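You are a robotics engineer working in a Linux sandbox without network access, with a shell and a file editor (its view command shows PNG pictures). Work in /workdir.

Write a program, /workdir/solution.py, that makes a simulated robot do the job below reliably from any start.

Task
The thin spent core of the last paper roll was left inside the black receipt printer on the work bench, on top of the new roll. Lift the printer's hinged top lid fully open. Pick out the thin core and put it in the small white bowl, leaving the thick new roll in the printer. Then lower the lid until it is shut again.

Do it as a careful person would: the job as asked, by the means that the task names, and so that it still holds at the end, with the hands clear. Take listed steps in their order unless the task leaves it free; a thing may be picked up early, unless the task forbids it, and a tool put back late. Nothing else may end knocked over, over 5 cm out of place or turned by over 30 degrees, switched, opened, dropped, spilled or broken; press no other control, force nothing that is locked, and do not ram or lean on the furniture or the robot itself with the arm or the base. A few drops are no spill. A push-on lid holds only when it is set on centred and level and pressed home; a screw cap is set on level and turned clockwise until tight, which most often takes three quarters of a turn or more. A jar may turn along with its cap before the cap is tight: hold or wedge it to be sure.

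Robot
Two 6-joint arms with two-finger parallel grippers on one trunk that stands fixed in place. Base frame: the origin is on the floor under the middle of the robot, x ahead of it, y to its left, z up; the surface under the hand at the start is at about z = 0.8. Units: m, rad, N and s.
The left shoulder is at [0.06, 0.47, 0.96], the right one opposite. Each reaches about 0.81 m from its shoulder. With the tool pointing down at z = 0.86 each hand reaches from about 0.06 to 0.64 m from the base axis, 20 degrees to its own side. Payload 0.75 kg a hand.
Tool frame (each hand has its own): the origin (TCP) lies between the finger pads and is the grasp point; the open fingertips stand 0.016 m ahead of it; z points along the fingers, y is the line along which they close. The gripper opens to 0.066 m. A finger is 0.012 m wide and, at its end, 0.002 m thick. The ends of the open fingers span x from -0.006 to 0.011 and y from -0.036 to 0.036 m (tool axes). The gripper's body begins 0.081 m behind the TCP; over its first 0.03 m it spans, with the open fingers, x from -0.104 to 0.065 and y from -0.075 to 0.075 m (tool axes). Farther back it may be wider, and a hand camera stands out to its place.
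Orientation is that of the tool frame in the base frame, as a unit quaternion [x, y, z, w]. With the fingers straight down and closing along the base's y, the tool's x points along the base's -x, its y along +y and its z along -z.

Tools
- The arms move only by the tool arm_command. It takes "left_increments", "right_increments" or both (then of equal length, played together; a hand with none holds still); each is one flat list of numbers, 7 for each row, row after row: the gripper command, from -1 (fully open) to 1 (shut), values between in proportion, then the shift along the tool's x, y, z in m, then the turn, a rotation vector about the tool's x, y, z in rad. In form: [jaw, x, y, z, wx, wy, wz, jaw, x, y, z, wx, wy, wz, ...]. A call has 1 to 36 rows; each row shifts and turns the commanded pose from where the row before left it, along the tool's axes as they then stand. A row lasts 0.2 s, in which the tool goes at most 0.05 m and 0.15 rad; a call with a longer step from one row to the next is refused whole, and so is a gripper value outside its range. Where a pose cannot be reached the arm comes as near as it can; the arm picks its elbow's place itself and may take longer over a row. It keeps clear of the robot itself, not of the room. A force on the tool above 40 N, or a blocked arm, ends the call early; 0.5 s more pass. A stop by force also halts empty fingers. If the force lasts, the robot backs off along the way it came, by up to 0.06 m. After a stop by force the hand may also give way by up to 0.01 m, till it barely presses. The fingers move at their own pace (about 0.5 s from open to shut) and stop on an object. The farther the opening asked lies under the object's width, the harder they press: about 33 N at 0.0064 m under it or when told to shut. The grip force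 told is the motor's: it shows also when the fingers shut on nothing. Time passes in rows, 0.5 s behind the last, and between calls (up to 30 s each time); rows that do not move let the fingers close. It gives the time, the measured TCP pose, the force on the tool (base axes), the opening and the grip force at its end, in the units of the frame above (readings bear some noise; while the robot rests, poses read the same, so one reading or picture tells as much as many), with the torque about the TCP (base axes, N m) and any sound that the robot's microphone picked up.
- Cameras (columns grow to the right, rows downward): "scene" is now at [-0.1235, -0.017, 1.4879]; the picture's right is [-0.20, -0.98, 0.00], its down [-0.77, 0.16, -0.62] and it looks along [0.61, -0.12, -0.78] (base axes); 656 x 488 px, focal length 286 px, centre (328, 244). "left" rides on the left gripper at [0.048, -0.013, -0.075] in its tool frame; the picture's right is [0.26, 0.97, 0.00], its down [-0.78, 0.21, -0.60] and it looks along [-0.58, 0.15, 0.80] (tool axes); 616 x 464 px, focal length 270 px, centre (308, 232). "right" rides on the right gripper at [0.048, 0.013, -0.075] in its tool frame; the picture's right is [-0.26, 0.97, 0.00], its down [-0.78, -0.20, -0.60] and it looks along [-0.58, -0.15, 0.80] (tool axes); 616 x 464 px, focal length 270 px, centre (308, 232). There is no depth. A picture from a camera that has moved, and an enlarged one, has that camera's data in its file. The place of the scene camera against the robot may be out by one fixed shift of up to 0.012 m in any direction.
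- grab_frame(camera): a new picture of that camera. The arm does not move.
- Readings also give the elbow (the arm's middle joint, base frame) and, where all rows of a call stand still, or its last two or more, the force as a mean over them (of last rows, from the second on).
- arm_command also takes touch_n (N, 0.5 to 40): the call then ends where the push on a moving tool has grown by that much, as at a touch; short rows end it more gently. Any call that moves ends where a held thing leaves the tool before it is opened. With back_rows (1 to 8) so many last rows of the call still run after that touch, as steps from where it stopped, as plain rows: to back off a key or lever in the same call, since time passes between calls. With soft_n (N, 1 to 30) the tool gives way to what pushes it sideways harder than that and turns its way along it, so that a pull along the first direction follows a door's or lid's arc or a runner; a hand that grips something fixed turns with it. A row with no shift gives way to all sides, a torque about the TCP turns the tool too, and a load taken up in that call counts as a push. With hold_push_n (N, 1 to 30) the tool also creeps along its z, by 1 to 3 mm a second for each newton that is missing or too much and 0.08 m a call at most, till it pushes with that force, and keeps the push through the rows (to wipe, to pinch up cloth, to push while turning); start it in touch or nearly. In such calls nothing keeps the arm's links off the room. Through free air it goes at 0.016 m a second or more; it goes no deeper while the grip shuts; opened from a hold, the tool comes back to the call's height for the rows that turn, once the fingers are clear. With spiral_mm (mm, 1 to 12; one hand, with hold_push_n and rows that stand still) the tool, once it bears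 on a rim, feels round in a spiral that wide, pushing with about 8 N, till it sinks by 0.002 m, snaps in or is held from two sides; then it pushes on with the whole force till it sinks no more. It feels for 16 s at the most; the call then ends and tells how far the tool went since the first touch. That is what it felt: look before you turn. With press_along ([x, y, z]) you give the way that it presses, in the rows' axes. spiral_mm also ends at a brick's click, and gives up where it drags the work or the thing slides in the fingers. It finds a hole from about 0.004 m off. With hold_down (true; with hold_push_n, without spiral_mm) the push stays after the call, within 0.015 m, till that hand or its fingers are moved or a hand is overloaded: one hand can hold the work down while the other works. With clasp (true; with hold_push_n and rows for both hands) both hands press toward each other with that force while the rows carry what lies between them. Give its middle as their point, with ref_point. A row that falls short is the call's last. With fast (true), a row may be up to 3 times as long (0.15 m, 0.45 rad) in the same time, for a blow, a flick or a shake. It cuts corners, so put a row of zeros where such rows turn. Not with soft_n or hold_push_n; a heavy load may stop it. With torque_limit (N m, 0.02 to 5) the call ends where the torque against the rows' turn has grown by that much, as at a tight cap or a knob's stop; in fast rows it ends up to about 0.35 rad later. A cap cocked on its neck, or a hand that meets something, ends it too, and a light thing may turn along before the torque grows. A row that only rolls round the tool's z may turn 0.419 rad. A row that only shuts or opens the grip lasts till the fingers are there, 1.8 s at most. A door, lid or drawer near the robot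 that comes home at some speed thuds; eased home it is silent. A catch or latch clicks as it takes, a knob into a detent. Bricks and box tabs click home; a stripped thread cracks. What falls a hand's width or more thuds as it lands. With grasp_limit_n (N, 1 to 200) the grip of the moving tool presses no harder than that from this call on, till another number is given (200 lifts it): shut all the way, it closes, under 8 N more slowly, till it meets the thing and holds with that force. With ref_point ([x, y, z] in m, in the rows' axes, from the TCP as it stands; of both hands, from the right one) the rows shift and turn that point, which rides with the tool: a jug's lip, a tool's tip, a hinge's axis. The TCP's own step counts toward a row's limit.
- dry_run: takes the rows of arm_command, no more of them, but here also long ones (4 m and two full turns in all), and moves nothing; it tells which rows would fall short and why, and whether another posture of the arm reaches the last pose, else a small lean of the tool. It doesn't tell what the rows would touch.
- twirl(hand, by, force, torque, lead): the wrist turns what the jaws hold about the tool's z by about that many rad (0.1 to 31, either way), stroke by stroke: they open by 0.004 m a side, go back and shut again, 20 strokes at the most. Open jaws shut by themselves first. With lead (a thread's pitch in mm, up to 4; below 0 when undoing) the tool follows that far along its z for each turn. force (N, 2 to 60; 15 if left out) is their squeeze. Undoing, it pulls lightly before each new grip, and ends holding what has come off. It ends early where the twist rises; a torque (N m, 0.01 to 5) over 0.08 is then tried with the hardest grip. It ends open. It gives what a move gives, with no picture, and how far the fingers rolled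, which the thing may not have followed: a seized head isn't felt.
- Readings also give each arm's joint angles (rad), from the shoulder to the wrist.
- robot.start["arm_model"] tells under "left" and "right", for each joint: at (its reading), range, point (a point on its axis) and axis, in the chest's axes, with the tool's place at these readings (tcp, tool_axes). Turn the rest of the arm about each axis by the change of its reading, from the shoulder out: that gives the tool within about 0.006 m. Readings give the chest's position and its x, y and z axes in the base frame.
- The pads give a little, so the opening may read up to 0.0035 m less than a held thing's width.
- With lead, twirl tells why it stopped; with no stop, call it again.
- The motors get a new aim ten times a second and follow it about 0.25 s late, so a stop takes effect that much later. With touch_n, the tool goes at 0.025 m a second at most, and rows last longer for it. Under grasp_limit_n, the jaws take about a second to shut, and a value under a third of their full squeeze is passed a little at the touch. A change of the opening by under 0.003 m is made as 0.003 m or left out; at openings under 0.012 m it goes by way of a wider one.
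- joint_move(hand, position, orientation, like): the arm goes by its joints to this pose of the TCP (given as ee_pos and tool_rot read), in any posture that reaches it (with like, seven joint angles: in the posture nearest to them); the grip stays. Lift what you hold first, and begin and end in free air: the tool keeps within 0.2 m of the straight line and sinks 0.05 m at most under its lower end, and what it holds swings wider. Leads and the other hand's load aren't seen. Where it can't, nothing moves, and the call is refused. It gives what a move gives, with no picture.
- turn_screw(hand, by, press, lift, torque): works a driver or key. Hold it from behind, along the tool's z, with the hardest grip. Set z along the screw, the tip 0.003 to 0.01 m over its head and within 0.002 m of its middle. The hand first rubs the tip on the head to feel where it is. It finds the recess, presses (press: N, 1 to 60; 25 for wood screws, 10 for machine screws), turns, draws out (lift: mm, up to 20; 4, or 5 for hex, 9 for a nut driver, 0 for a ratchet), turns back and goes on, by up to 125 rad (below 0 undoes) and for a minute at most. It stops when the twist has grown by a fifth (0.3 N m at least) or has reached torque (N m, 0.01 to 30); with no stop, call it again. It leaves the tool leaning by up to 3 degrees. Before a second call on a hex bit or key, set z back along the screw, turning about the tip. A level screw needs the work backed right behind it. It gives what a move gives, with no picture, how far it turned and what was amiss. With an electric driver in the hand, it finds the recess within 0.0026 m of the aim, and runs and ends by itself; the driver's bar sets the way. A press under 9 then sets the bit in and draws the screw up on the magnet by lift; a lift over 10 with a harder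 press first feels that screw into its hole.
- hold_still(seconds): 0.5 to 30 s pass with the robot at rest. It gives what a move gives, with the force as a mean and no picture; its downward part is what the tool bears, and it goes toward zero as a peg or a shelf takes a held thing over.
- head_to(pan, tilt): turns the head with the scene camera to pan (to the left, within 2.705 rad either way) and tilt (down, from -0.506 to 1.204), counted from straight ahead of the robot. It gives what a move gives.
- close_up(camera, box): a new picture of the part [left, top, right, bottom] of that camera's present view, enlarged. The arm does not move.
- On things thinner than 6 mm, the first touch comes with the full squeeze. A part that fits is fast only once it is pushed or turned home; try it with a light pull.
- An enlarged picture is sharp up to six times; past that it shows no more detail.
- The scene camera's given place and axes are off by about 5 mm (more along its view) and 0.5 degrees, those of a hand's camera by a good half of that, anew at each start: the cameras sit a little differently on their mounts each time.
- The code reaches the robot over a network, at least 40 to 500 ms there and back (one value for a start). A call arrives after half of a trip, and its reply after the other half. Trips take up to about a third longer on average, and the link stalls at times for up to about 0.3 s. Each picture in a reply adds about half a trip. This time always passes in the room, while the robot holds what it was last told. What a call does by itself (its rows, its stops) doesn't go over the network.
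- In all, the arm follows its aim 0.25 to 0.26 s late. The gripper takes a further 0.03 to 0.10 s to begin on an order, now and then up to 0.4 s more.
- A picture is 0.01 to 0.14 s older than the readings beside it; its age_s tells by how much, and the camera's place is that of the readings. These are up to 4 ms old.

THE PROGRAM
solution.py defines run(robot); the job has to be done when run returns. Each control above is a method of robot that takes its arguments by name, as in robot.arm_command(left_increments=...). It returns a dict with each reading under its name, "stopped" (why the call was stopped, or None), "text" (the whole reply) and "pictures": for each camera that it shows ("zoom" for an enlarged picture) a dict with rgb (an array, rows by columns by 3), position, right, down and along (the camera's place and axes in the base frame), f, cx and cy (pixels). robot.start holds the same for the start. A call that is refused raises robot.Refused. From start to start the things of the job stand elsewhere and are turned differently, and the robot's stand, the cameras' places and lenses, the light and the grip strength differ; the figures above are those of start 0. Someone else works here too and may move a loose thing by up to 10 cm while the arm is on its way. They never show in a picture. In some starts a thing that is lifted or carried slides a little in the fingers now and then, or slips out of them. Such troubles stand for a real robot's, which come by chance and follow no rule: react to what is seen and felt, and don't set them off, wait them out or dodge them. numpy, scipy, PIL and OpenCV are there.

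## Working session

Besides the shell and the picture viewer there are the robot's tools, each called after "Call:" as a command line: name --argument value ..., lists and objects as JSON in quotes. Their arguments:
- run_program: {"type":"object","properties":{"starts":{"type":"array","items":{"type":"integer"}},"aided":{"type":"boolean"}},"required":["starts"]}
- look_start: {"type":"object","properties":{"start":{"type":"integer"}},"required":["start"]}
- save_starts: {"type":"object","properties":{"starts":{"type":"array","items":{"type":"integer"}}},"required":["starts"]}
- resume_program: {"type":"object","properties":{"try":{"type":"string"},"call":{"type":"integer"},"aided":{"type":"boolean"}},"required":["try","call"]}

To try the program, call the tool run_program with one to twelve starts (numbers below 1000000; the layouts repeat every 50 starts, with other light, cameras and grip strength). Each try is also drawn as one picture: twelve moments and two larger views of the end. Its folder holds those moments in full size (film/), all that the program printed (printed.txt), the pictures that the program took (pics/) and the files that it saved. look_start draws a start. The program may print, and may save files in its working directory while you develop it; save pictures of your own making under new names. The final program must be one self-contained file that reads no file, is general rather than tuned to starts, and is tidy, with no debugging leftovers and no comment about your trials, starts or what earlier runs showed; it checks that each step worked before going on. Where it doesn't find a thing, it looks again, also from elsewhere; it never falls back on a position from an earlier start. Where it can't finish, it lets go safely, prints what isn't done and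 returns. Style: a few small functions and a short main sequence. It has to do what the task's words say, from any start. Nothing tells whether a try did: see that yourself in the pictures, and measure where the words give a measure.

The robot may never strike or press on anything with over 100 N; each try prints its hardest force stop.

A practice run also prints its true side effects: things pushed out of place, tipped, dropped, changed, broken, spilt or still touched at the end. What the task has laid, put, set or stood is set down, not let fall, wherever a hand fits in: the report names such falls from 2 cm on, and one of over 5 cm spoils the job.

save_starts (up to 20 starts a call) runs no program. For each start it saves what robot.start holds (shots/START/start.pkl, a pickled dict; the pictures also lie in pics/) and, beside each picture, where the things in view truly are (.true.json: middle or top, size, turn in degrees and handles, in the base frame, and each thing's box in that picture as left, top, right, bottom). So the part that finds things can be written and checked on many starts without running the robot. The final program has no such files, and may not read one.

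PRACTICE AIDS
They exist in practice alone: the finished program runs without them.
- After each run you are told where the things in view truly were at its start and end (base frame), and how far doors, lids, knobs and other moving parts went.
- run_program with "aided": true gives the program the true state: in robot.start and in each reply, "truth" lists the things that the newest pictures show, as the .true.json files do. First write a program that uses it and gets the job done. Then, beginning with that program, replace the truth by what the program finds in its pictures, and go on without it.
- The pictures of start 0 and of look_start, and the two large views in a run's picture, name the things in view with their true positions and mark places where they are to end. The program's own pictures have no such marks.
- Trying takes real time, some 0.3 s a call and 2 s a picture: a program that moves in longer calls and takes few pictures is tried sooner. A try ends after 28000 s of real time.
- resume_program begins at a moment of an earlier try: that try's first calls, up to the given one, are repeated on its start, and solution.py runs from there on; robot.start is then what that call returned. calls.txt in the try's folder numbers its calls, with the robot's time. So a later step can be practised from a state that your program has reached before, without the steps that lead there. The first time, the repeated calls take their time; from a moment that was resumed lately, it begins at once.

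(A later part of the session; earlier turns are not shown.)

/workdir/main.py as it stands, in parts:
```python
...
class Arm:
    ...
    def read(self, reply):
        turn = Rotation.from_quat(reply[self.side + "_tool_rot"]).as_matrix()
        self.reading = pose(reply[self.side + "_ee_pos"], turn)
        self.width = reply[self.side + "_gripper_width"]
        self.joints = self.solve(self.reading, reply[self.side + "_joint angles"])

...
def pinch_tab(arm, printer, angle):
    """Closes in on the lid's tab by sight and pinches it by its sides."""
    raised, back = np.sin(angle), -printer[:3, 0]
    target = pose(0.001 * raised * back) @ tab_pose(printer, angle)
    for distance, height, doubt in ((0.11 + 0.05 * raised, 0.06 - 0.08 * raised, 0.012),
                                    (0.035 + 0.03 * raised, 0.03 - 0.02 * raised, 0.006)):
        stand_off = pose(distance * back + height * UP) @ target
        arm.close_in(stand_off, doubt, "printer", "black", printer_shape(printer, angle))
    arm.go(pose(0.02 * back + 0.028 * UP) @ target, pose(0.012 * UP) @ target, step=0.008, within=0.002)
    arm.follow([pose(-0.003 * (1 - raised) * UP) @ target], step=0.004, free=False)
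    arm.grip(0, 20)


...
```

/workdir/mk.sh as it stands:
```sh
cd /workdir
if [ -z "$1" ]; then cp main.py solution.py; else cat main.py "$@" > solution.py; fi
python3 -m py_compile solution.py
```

Call:
run_program --starts '[37,40,47,43]' --aided true

```text
start 37: the program ran to its end; ended at 217 s after 176 calls; force stops 0; side effects: none; picture: runs/042_start37/film.png
truly, at the start (base frame, m): receipt printer paper lid middle [0.524, 0.2, 0.912], turned to -0.0 degrees (shut 0.0, open 95.0); spent roll core middle [0.45, 0.2, 0.94], turned -90.0 degrees; small bowl middle [0.379, 0.008, 0.821], turned -69.0 degrees; receipt printer middle [0.5, 0.2, 0.861], turned -90.0 degrees; leather strap middle [0.565, -0.5, 0.802], turned -92.0 degrees
truly, at the end (base frame, m): receipt printer paper lid middle [0.524, 0.2, 0.912], turned to -0.0 degrees (shut 0.0, open 95.0); spent roll core middle [0.377, 0.008, 0.828], turned 90.0 degrees; small bowl middle [0.379, 0.008, 0.821], turned -69.0 degrees; receipt printer middle [0.5, 0.2, 0.861], turned -90.0 degrees; ribbon bracelet middle [0.575, 0.44, 0.811], turned -90.0 degrees; leather strap middle [0.565, -0.5, 0.802], turned -92.0 degrees; sponge middle [0.6, 0.6, 0.816]
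truly, parts that move: receipt printer paper lid turns from 0 (shut) to 95 (open) degrees: -0 at the start, -0 to 95 on the way, -0 at the end; tag drawer slides from 0 (shut) to 320 (open) mm: 0 at the start, 0 to 0 on the way, 0 at the end; brown fob key ring turns from -120 (shut) to 120 (open) degrees: -0.1 at the start, -0.1 to -0.1 on the way, -0.1 at the end; teal fob key ring turns from -120 (shut) to 120 (open) degrees: -0.1 at the start, -0.1 to -0.1 on the way, -0.1 at the end; strap drawer slides from 0 (shut) to 320 (open) mm: 0 at the start, 0 to 0 on the way, 0 at the end; brown fob rivet slides from 0 (shut) to 3 (open) mm: 0 at the start, 0 to 0 on the way, 0 at the end; teal fob rivet slides from 0 (shut) to 3 (open) mm: 0 at the start, 0 to 0 on the way, 0 at the end; press ram slides from 0 (shut) to 30 (open) mm: 0 at the start, 0 to 0 on the way, 0 at the end
Done: the core is in the bowl and the lid is shut.

start 40: the program ran to its end; ended at 221 s after 171 calls; force stops 0; side effects: none; picture: runs/042_start40/film.png
truly, at the start (base frame, m): receipt printer paper lid middle [0.474, 0.1, 0.912], turned to -0.0 degrees (shut 0.0, open 95.0); spent roll core middle [0.4, 0.1, 0.94], turned -90.0 degrees; small bowl middle [0.368, -0.162, 0.821], turned -121.0 degrees; receipt printer middle [0.45, 0.1, 0.861], turned -90.0 degrees; ribbon bracelet middle [0.525, 0.34, 0.811], turned -90.0 degrees; care card middle [0.535, -0.072, 0.801], turned -90.0 degrees
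truly, at the end (base frame, m): receipt printer paper lid middle [0.474, 0.102, 0.912], turned to -0.0 degrees (shut 0.0, open 95.0); spent roll core middle [0.37, -0.16, 0.828], turned -90.0 degrees; small bowl middle [0.368, -0.162, 0.821], turned -121.0 degrees; ribbon bracelet middle [0.525, 0.34, 0.811], turned -90.0 degrees; sponge middle [0.55, 0.5, 0.816]; corded bracelet middle [0.55, -0.39, 0.808], turned -90.0 degrees; leather strap middle [0.515, -0.6, 0.802], turned -92.0 degrees; leather strap middle [0.57, -0.58, 0.802], turned -90.0 degrees; receipt printer middle [0.45, 0.102, 0.861], turned -90.0 degrees
truly, parts that move: receipt printer paper lid turns from 0 (shut) to 95 (open) degrees: -0 at the start, -0 to 95 on the way, -0 at the end; brown fob key ring turns from -120 (shut) to 120 (open) degrees: -0.1 at the start, -0.1 to -0.1 on the way, -0.1 at the end; brown fob rivet slides from 0 (shut) to 3 (open) mm: 0 at the start, 0 to 0 on the way, 0 at the end; teal fob key ring turns from -120 (shut) to 120 (open) degrees: -0.1 at the start, -0.1 to -0.1 on the way, -0.1 at the end; teal fob rivet slides from 0 (shut) to 3 (open) mm: 0 at the start, 0 to 0 on the way, 0 at the end; press ram slides from 0 (shut) to 30 (open) mm: 0 at the start, 0 to 0 on the way, 0 at the end; burnishing wheel turns from 0 (shut) to 360 (open) degrees: -0 at the start, -0 to -0 on the way, -0 at the end
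Trying again: the right arm was stopped on its way
Done: the core is in the bowl and the lid is shut.

start 47: the program ran to its end; ended at 229 s after 141 calls; force stops 0; side effects: none; picture: runs/042_start47/film.png
truly, at the start (base frame, m): receipt printer paper lid middle [0.524, 0.1, 0.912], turned to -0.0 degrees (shut 0.0, open 95.0); spent roll core middle [0.45, 0.1, 0.94], turned -90.0 degrees; small bowl middle [0.319, -0.2, 0.821], turned 73.0 degrees; receipt printer middle [0.5, 0.1, 0.861], turned -90.0 degrees
truly, at the end (base frame, m): receipt printer paper lid middle [0.523, 0.099, 0.912], turned to -0.0 degrees (shut 0.0, open 95.0); spent roll core middle [0.318, -0.2, 0.828], turned -88.0 degrees; small bowl middle [0.319, -0.2, 0.821], turned 72.0 degrees; ribbon bracelet middle [0.575, 0.34, 0.811], turned -90.0 degrees; sponge middle [0.6, 0.5, 0.816]; corded bracelet middle [0.6, -0.39, 0.808], turned -90.0 degrees; leather strap middle [0.565, -0.6, 0.802], turned -92.0 degrees
truly, parts that move: receipt printer paper lid turns from 0 (shut) to 95 (open) degrees: -0 at the start, -0 to 95 on the way, -0 at the end; tag drawer slides from 0 (shut) to 320 (open) mm: 0 at the start, 0 to 0 on the way, 0 at the end; strap drawer slides from 0 (shut) to 320 (open) mm: 0 at the start, 0 to 0 on the way, 0 at the end; burnishing wheel turns from 0 (shut) to 360 (open) degrees: -0 at the start, -0 to -0 on the way, -0 at the end; tool drawer slides from 0 (shut) to 320 (open) mm: 0 at the start, 0 to 0 on the way, 0 at the end; burnisher switch turns from 0 (shut) to 60 (open) degrees: 0 at the start, 0 to 0 on the way, 0 at the end; press ram slides from 0 (shut) to 30 (open) mm: 0 at the start, 0 to 0 on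 the way, 0 at the end; brown fob rivet slides from 0 (shut) to 3 (open) mm: 0 at the start, 0 to 0 on the way, 0 at the end
Done: the core is in the bowl and the lid is shut.

start 43: the program ran to its end; ended at 174 s after 133 calls; force stops 0; side effects: none; picture: runs/042_start43/film.png
truly, at the start (base frame, m): receipt printer paper lid middle [0.474, 0.15, 0.912], turned to -0.0 degrees (shut 0.0, open 95.0); spent roll core middle [0.4, 0.15, 0.94], turned -90.0 degrees; small bowl middle [0.258, -0.052, 0.821], turned 86.0 degrees; receipt printer middle [0.45, 0.15, 0.861], turned -90.0 degrees; leather strap middle [0.515, -0.55, 0.802], turned -92.0 degrees; receipt printer cord middle [0.59, 0.126, 0.836]; corded bracelet middle [0.55, -0.34, 0.808], turned -90.0 degrees
truly, at the end (base frame, m): receipt printer paper lid middle [0.475, 0.152, 0.912], turned to -0.0 degrees (shut 0.0, open 95.0); spent roll core middle [0.259, -0.053, 0.828], turned -92.0 degrees; small bowl middle [0.258, -0.052, 0.821], turned 86.0 degrees; ribbon bracelet middle [0.525, 0.39, 0.811], turned -90.0 degrees; leather strap middle [0.515, -0.55, 0.802], turned -92.0 degrees; sponge middle [0.55, 0.55, 0.816]; corded bracelet middle [0.55, -0.34, 0.808], turned -90.0 degrees; receipt printer middle [0.451, 0.152, 0.861], turned -91.0 degrees; leather strap middle [0.57, -0.53, 0.802], turned -90.0 degrees; box lid middle [0.642, 0.36, 0.832], turned -86.0 degrees
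truly, parts that move: receipt printer paper lid turns from 0 (shut) to 95 (open) degrees: -0 at the start, -0 to 95 on the way, -0 at the end; press ram slides from 0 (shut) to 30 (open) mm: 0 at the start, 0 to 0 on the way, 0 at the end; burnishing wheel turns from 0 (shut) to 360 (open) degrees: -0 at the start, -0 to -0 on the way, -0 at the end; brown fob rivet slides from 0 (shut) to 3 (open) mm: 0 at the start, 0 to 0 on the way, 0 at the end; brown fob key ring turns from -120 (shut) to 120 (open) degrees: -0.1 at the start, -0.1 to -0.1 on the way, -0.1 at the end; teal fob rivet slides from 0 (shut) to 3 (open) mm: 0 at the start, 0 to 0 on the way, 0 at the end; teal fob key ring turns from -120 (shut) to 120 (open) degrees: -0.1 at the start, -0.1 to -0.1 on the way, -0.1 at the end
Done: the core is in the bowl and the lid is shut.
```

```bash
cd /workdir && for d in runs/042_*; do echo $d; grep -E "^SW|TROUB|STOPP|TEXT" $d/dev.txt | cut -c1-200; done; python3 t_tab.py runs/042_* | cut -c1-220
```

```text
runs/042_start37
SW 1 pinch lid -0.0 printer ([0.5, 0.2, 0.861], -90.0) err [ 1.9 -1.6  4.6] w 0.0657
SW 2 swing lid 19.0 printer ([0.499, 0.2, 0.861], -90.0) err [-1.3 -0.3 -4.8] w 0.0498
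SW 3 swing lid 45.3 printer ([0.499, 0.2, 0.861], -90.0) err [-0.4  0.4  1.2] w 0.0498
SW 4 swing lid 70.8 printer ([0.499, 0.2, 0.861], -90.0) err [1.  1.2 5.2] w 0.0498
SW 5 swing lid 95.0 printer ([0.499, 0.2, 0.861], -90.0) err [-0.   1.8  8. ] w 0.0494
SW 6 swing lid 93.5 printer ([0.499, 0.2, 0.861], -90.0) err [1.6 1.6 7.4] w 0.0494
SW 7 pinch lid 93.4 printer ([0.499, 0.2, 0.861], -90.0) err [-0.1  0.3  2.1] w 0.0654
SW 8 swing lid 72.9 printer ([0.499, 0.2, 0.861], -90.0) err [ 0.7 -2.   4.7] w 0.0498
SW 9 swing lid 49.0 printer ([0.499, 0.2, 0.861], -90.0) err [ 0.2 -2.4  5.8] w 0.0498
SW 10 swing lid 25.3 printer ([0.499, 0.2, 0.861], -90.0) err [-1.8 -3.1  6.5] w 0.0498
   TEXT heard: click
SW 11 swing lid -0.0 printer ([0.5, 0.2, 0.861], -90.0) err [-4.5 -3.8  2.2] w 0.0498
runs/042_start40
STOPPED stopped in row 7 (right hand): the held thing left the tool; the commanded pose is now the measured one
TROUBLE the right arm was stopped on its way
SW 1 pinch lid -0.0 printer ([0.45, 0.1, 0.861], -90.0) err [ 2.2 -2.   5.5] w 0.066
SW 2 swing lid 17.0 printer ([0.45, 0.1, 0.861], -90.0) err [ -2.4  -1.  -10.3] w 0.0496
SW 3 swing lid 44.2 printer ([0.45, 0.1, 0.861], -90.0) err [-2.   0.8 -2.9] w 0.0496
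SW 4 swing lid 71.1 printer ([0.45, 0.1, 0.861], -90.0) err [1.6 1.6 0.7] w 0.0496
SW 5 swing lid 95.0 printer ([0.451, 0.101, 0.861], -91.0) err [0.2 1.3 2.9] w 0.0493
SW 6 swing lid 94.9 printer ([0.451, 0.101, 0.861], -91.0) err [5.7 1.1 1.3] w 0.0493
SW 7 pinch lid 94.8 printer ([0.451, 0.101, 0.861], -91.0) err [0.2 0.6 1.1] w 0.066
SW 8 swing lid 73.3 printer ([0.451, 0.101, 0.861], -91.0) err [ 1.6 -0.2  1.1] w 0.0499
SW 9 swing lid 48.3 printer ([0.451, 0.101, 0.861], -91.0) err [ 1.1 -0.9  1.1] w 0.0493
SW 10 swing lid 24.5 printer ([0.451, 0.101, 0.861], -91.0) err [ 0.9 -1.2  0.9] w 0.0495
SW 11 swing lid 2.5 printer ([0.45, 0.102, 0.861], -90.0) err [ 0.  -1.5  5.2] w 0.0496
   TEXT heard: click
runs/042_start43
SW 1 pinch lid -0.0 printer ([0.45, 0.15, 0.861], -90.0) err [ 1.  -2.3  5.5] w 0.066
SW 2 swing lid 20.9 printer ([0.45, 0.15, 0.861], -90.0) err [-0.6 -0.9 -1.8] w 0.0496
SW 3 swing lid 46.4 printer ([0.45, 0.15, 0.861], -90.0) err [-1.2 -0.3 -0.3] w 0.0498
SW 4 swing lid 71.9 printer ([0.45, 0.15, 0.861], -90.0) err [-0.6 -0.6  0.9] w 0.0498
SW 5 swing lid 95.0 printer ([0.452, 0.152, 0.862], -91.0) err [-1.  -1.9  2.1] w 0.0498
SW 6 swing lid 94.2 printer ([0.451, 0.152, 0.861], -91.0) err [ 0.  -1.9  1.1] w 0.0498
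SW 7 pinch lid 94.2 printer ([0.451, 0.152, 0.861], -91.0) err [0.8 0.4 3.2] w 0.0658
SW 8 swing lid 73.4 printer ([0.451, 0.152, 0.861], -91.0) err [3.8 0.2 4.3] w 0.0498
SW 9 swing lid 48.3 printer ([0.451, 0.152, 0.861], -91.0) err [2.8 0.2 4.8] w 0.0496
SW 10 swing lid 23.9 printer ([0.451, 0.152, 0.861], -91.0) err [2.7 0.  4.7] w 0.0497
SW 11 swing lid 1.8 printer ([0.451, 0.152, 0.861], -91.0) err [ 3.7 -0.5 10.3] w 0.0498
   TEXT heard: click
runs/042_start47
SW 1 pinch lid -0.0 printer ([0.5, 0.1, 0.861], -90.0) err [ 2.4 -0.6  6. ] w 0.0659
SW 2 swing lid 18.6 printer ([0.5, 0.099, 0.861], -90.0) err [-3.6 -2.3 -8.8] w 0.0498
SW 3 swing lid 47.1 printer ([0.501, 0.099, 0.861], -90.0) err [-0.9 -3.2 -1.9] w 0.0498
SW 4 swing lid 72.2 printer ([0.501, 0.099, 0.861], -90.0) err [-2.1 -4.6 -1.7] w 0.0498
SW 5 swing lid 95.0 printer ([0.502, 0.099, 0.863], -90.0) err [-2.6 -5.9 -0.6] w 0.0496
SW 6 swing lid 95.0 printer ([0.501, 0.099, 0.861], -90.0) err [-1.5 -5.7 -1.5] w 0.0496
SW 7 pinch lid 95.0 printer ([0.501, 0.099, 0.861], -90.0) err [ 1.   0.2 -3.9] w 0.0655
SW 8 swing lid 73.3 printer ([0.501, 0.099, 0.861], -90.0) err [3.7 1.6 0.2] w 0.0498
SW 9 swing lid 47.3 printer ([0.501, 0.099, 0.861], -90.0) err [4.  2.8 1.3] w 0.0493
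SW 10 swing lid 20.9 printer ([0.501, 0.099, 0.861], -90.0) err [ 5.2  3.5 -0.9] w 0.0498
   TEXT heard: click
SW 11 swing lid -0.0 printer ([0.5, 0.099, 0.861], -90.0) err [ 9.8  4.5 11.1] w 0.0498
runs/042_start37
2 swing 19 0.0498 q 0.73 tip low/up corner in lid frame (x from tab end, z from tab mid): [ 0.7 -3.1 -0.1 -3.3  3.3  6.   2.5  5.8] rot [-0.8  0.2 -0.5]
3 swing 45 0.0498 q 0.87 tip low/up corner in lid frame (x from tab end, z from tab mid): [ 4.5 -4.   4.6 -3.6  3.   5.4  3.1  5.8] rot [ 0.1 -1.3  0.4]
4 swing 71 0.0498 q 0.91 tip low/up corner in lid frame (x from tab end, z from tab mid): [ 7.6 -3.1  6.6 -2.2  2.2  4.7  1.2  5.6] rot [-0.3 -0.6  1.5]
5 swing 95 0.0494 q 0.89 tip low/up corner in lid frame (x from tab end, z from tab mid): [10.1 -0.7  8.8 -1.4  2.   4.1  0.6  3.5] rot [-1.4 -0.9  1. ]
6 swing 94 0.0494 q 0.90 tip low/up corner in lid frame (x from tab end, z from tab mid): [10.  -0.8  8.8 -1.6  1.9  4.3  0.8  3.5] rot [-1.5 -0.7  0.7]
7 pinch 93 0.0654 q 0.89 tip low/up corner in lid frame (x from tab end, z from tab mid): [11.9 -1.5 11.7 -1.1  3.8  3.6  3.6  4. ] rot [ 0.2 -0.7  0.3]
8 swing 73 0.0498 q 0.91 tip low/up corner in lid frame (x from tab end, z from tab mid): [13.  -2.1 13.  -1.6  7.1  5.3  7.2  5.9] rot [0.4 0.  0.5]
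9 swing 49 0.0498 q 0.90 tip low/up corner in lid frame (x from tab end, z from tab mid): [11.9 -2.9 11.6 -2.1  9.5  6.3  9.2  7.1] rot [-0.1  0.3  1. ]
10 swing 25 0.0498 q 0.88 tip low/up corner in lid frame (x from tab end, z from tab mid): [10.  -2.9  9.6 -3.1 11.4  6.5 11.   6.3] rot [-0.4  1.4 -0.3]
runs/042_start40
2 swing 17 0.0496 q 0.82 tip low/up corner in lid frame (x from tab end, z from tab mid): [ 9.9 -0.3  9.1 -1.9 12.8  8.7 12.1  7.1] rot [-0.2 -0.2 -2. ]
3 swing 44 0.0496 q 0.80 tip low/up corner in lid frame (x from tab end, z from tab mid): [12.3  1.1 12.3  0.9 11.  10.5 11.  10.3] rot [-0.  -1.6 -0.2]
4 swing 71 0.0496 q 0.89 tip low/up corner in lid frame (x from tab end, z from tab mid): [13.   3.7 12.2  3.7  7.5 11.4  6.6 11.4] rot [-0.8 -0.2  0.5]
5 swing 95 0.0493 q 0.88 tip low/up corner in lid frame (x from tab end, z from tab mid): [12.4  7.5 12.1  7.2  4.3 12.4  3.9 12.1] rot [-0.5 -0.7  0.2]
6 swing 95 0.0493 q 0.88 tip low/up corner in lid frame (x from tab end, z from tab mid): [12.4  7.4 12.1  6.8  4.3 12.3  4.  11.6] rot [-0.8 -0.5 -0.1]
7 pinch 95 0.066 q 0.89 tip low/up corner in lid frame (x from tab end, z from tab mid): [14.3 -0.6 13.9 -1.3  6.   4.1  5.6  3.4] rot [-0.7  0.3 -0. ]
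8 swing 73 0.0499 q 0.89 tip low/up corner in lid frame (x from tab end, z from tab mid): [17.  -1.9 17.  -2.3 11.1  5.5 11.1  5.1] rot [-0.3  0.1 -0.4]
9 swing 48 0.0493 q 0.86 tip low/up corner in lid frame (x from tab end, z from tab mid): [15.2 -3.7 15.5 -3.8 12.9  5.5 13.2  5.4] rot [ 0.4  0.8 -0.2]
10 swing 24 0.0495 q 0.83 tip low/up corner in lid frame (x from tab end, z from tab mid): [12.9 -6.9 13.3 -7.1 14.4  2.5 14.8  2.3] rot [ 0.5  1.5 -0.2]
runs/042_start43
2 swing 21 0.0496 q 0.82 tip low/up corner in lid frame (x from tab end, z from tab mid): [ 7.7 -1.3  7.4 -1.4 10.1  7.9  9.8  7.8] rot [-0.3 -0.1 -0.2]
3 swing 46 0.0498 q 0.85 tip low/up corner in lid frame (x from tab end, z from tab mid): [ 9.7  1.2  9.4  1.7  7.7 10.5  7.4 11. ] rot [-0.2  0.6  0.7]
4 swing 72 0.0498 q 0.89 tip low/up corner in lid frame (x from tab end, z from tab mid): [ 9.4  4.4  8.8  5.4  3.6 11.9  3.  12.9] rot [0.2 0.9 1.4]
5 swing 95 0.0498 q 0.88 tip low/up corner in lid frame (x from tab end, z from tab mid): [ 8.4  6.7  7.7  7.1  0.  11.3 -0.6 11.7] rot [-0.   1.1  0.9]
6 swing 94 0.0498 q 0.89 tip low/up corner in lid frame (x from tab end, z from tab mid): [ 8.5  6.6  7.9  7.   0.2 11.4 -0.3 11.8] rot [0.1 0.7 0.8]
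7 pinch 94 0.0658 q 0.90 tip low/up corner in lid frame (x from tab end, z from tab mid): [12.2  0.5 12.1  0.5  3.9  5.2  3.8  5.2] rot [-0.   1.2  0.1]
8 swing 73 0.0498 q 0.88 tip low/up corner in lid frame (x from tab end, z from tab mid): [13.7 -0.7 13.5 -1.   7.6  6.7  7.5  6.4] rot [-0.3  0.9 -0.2]
9 swing 48 0.0496 q 0.88 tip low/up corner in lid frame (x from tab end, z from tab mid): [13.  -3.  13.  -2.4 10.6  6.2 10.7  6.8] rot [0.2 1.  0.6]
10 swing 24 0.0497 q 0.85 tip low/up corner in lid frame (x from tab end, z from tab mid): [11.5 -6.  11.5 -6.  13.2  3.4 13.2  3.4] rot [-0.   1.2  0. ]
runs/042_start47
2 swing 19 0.0498 q 0.79 tip low/up corner in lid frame (x from tab end, z from tab mid): [ 7.6 -2.2  7.1 -3.2 10.5  6.9 10.   5.8] rot [-0.2 -1.5 -1.4]
3 swing 47 0.0498 q 0.86 tip low/up corner in lid frame (x from tab end, z from tab mid): [10.1 -0.9 10.2 -1.   8.2  8.4  8.3  8.3] rot [ 0.1 -0.6 -0.1]
4 swing 72 0.0498 q 0.91 tip low/up corner in lid frame (x from tab end, z from tab mid): [10.1  1.  10.5  1.5  4.3  8.6  4.8  9. ] rot [ 0.7 -0.   0.1]
5 swing 95 0.0496 q 0.90 tip low/up corner in lid frame (x from tab end, z from tab mid): [9.4 3.6 9.9 3.5 1.1 8.3 1.6 8.2] rot [ 0.1  0.9 -0.5]
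6 swing 95 0.0496 q 0.89 tip low/up corner in lid frame (x from tab end, z from tab mid): [ 9.5  3.7 10.   4.   1.3  8.4  1.7  8.7] rot [ 0.6  0.2 -0.3]
7 pinch 95 0.0655 q 0.87 tip low/up corner in lid frame (x from tab end, z from tab mid): [18.   0.3 18.6  1.1  9.7  5.  10.3  5.8] rot [ 0.9  0.4 -0.1]
8 swing 73 0.0498 q 0.92 tip low/up corner in lid frame (x from tab end, z from tab mid): [18.8 -0.3 18.5 -0.  12.9  7.2 12.7  7.5] rot [ 0.  -0.3  0.4]
9 swing 47 0.0493 q 0.87 tip low/up corner in lid frame (x from tab end, z from tab mid): [17.9 -1.4 18.1 -0.3 15.9  7.9 16.1  9. ] rot [0.5 0.2 1.1]
10 swing 21 0.0498 q 0.80 tip low/up corner in lid frame (x from tab end, z from tab mid): [16.9 -3.9 16.6 -3.9 19.2  5.4 18.9  5.4] rot [-0.3  0.  -0.1]
```

```bash
cd /workdir; grep -n -B8 -A14 STOPPED runs/042_start40/dev.txt | cut -c1-200
```

```text
13-  FIT 7 find_white<find_core white share 0.94 x [ -6.  -19.6   3.   97.6]
14-   find_core (array([0.4039, 0.1047, 0.94  ]), np.float64(89.6)) 
15-  FIT 8 sight<close_in any share 0.93 x [  2.2   3.2   0.2  -0.2 -43.2  10.7]
16-  FIT 9 sight<close_in any share 0.96 x [ 1.1 -1.4  1.7  0.9  1.3  0.1]
17-  FIT 10 sight<close_in any share 0.90 x [ 0.9 -0.6  1.4 -0.9  3.4 -2.5]
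18-   grip [(0.066, 0.1), (0.0219, 10.1)]
19-      TRUE  roll core ([0.402, 0.101, 0.94], -98.0, 2)
20-   moved in grip [-0.6  0.1 -5.4]
21:STOPPED stopped in row 7 (right hand): the held thing left the tool; the commanded pose is now the measured one
22-      TRUE  roll core ([0.325, 0.106, 0.811], -84.0, 53)
23-TROUBLE the right arm was stopped on its way
24-      TRUE  roll core ([0.323, 0.106, 0.811], -84.0, 60)
25-   grip [(0.066, 0.1), (0.066, 0.1)]
26-   moved in grip [0. 0. 0.]
27-  FIT 11 find_fingers<park black share 0.96 x [ 0.   0.  -0.1]
28-  FIT 12 find_printer<g black share 0.90 x [28.8  6.2  0.2  0.7  0.1]
29-  FIT 13 find_printer<g black share 0.61 x [ 31.6   7.1  -4.   -1.6 -30.7]
30-  FIT 14 find_printer<g black share 0.47 x [33.1  6.7 15.3 -4.1 11.7]
31-   find_printer (array([0.4548, 0.1042, 0.8   ]), np.float64(0.0)) 0.0
32-  FIT 15 find_white<find_bowl white share 0.95 x [-3.3 -1.5  1.  -0. ]
33-   find_bowl (array([ 0.3707, -0.1595,  0.801 ]), np.float64(-0.0)) 
34-  FIT 16 find_white<find_core white share 0.22 x [ 8.   5.1  0.9 -0. ]
35-  FIT 17 find_white<find_core white share 0.22 x [ 7.1 -8.   0.6 99.4]
```

View /workdir/runs/042_start40/film.png

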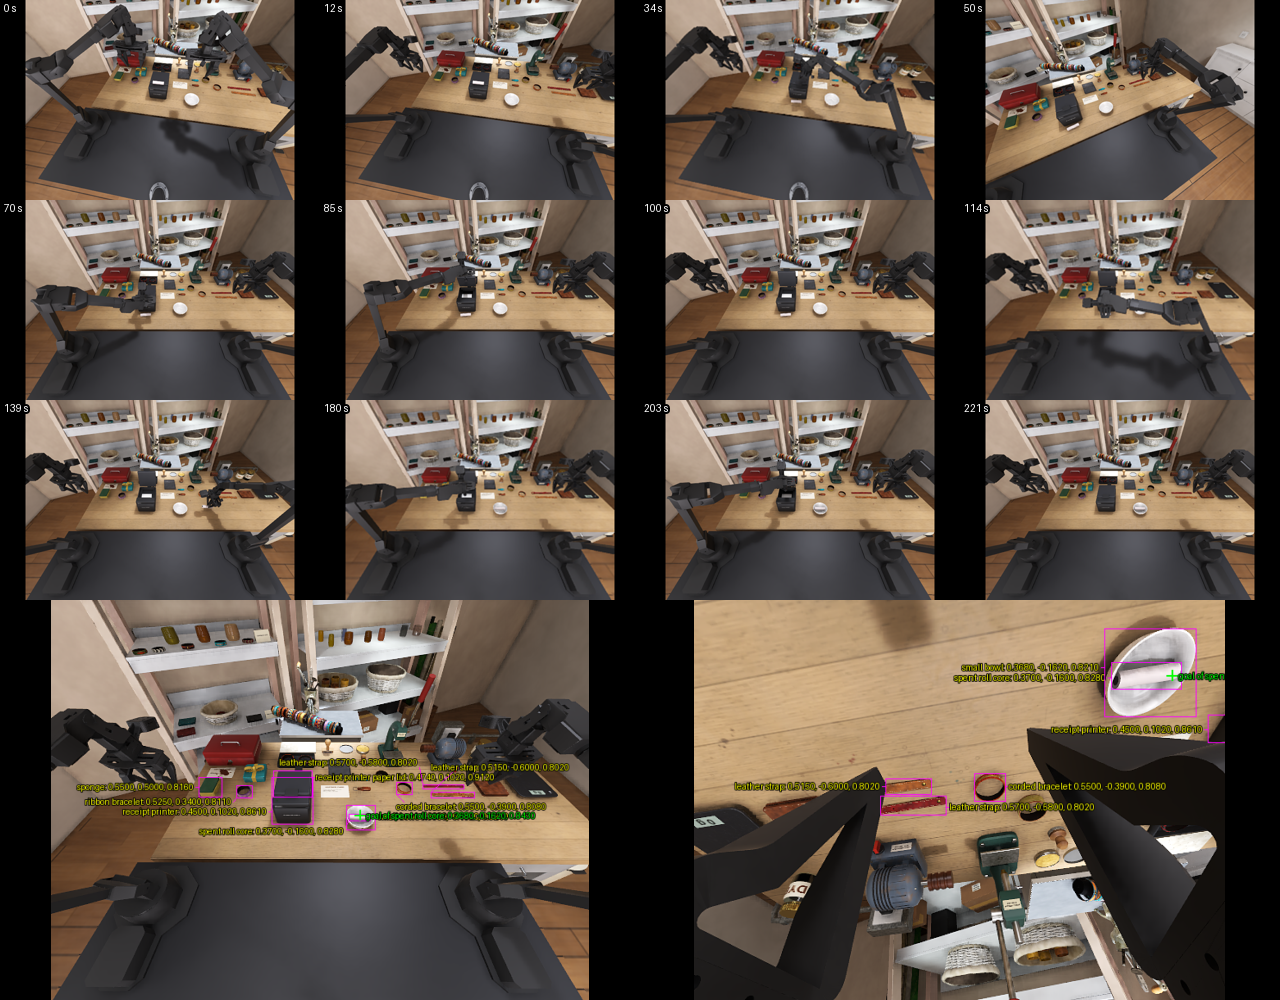

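```bash
cd /workdir && python3 - <<'E'
s=open('main.py').read()
old='''    """Closes in on the lid's tab by sight and pinches it by its sides."""
'''
new='''    """Closes in on the lid's tab by sight and pinches it by its sides, with the very fingertips,
    between which it can pivot."""
'''
assert old in s
s=s.replace(old,new)
open('main.py','w').write(s)
E
sed -n 595,626p main.py; awk 'length>120' main.py; bash mk.sh; cp main.py main_v9.py; md5sum solution.py
```

```text
def tab_pose(printer, angle, inward=0):
    return printer @ pose(moved(lid_turn(angle), TAB + (inward, 0, 0))) @ pointing(35) @ pose(-FINGERTIP)


def pinch_tab(arm, printer, angle):
    """Closes in on the lid's tab by sight and pinches it by its sides, with the very fingertips,
    between which it can pivot."""
    raised, back = np.sin(angle), -printer[:3, 0]
    target = pose(0.001 * raised * back) @ tab_pose(printer, angle)
    for distance, height, doubt in ((0.11 + 0.05 * raised, 0.06 - 0.08 * raised, 0.012),
                                    (0.035 + 0.03 * raised, 0.03 - 0.02 * raised, 0.006)):
        stand_off = pose(distance * back + height * UP) @ target
        arm.close_in(stand_off, doubt, "printer", "black", printer_shape(printer, angle))
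    arm.go(pose(0.02 * back + 0.028 * UP) @ target, pose(0.012 * UP) @ target, step=0.008, within=0.002)
    arm.follow([pose(-0.003 * (1 - raised) * UP) @ target], step=0.004, free=False)
    arm.grip(0, 20)


def swing_lid(arm, printer, start, end):
    """Leads the tab round the hinge and onto the lid's stop, checking the grip on the way.
    Going down, the hand bears toward the hinge, so that it does not pull off the tab's end.
    A push on the open lid tips the printer, so it is eased off before the hand lets go."""
    beyond, inward = (0.06, 0) if end > start else (-0.015, 0.004)
    for part in np.array_split(np.linspace(start, end + beyond, 40), 4):
        arm.check(TAB_WIDTH, "lid's tab")
        arm.follow([tab_pose(printer, a, inward) for a in part], step=0.012, free=False)
    if end > start:
        arm.follow([tab_pose(printer, end + 0.02)], step=0.002, free=False)


a329acb559565df4d6613a1e2f37dfe9  solution.py
```

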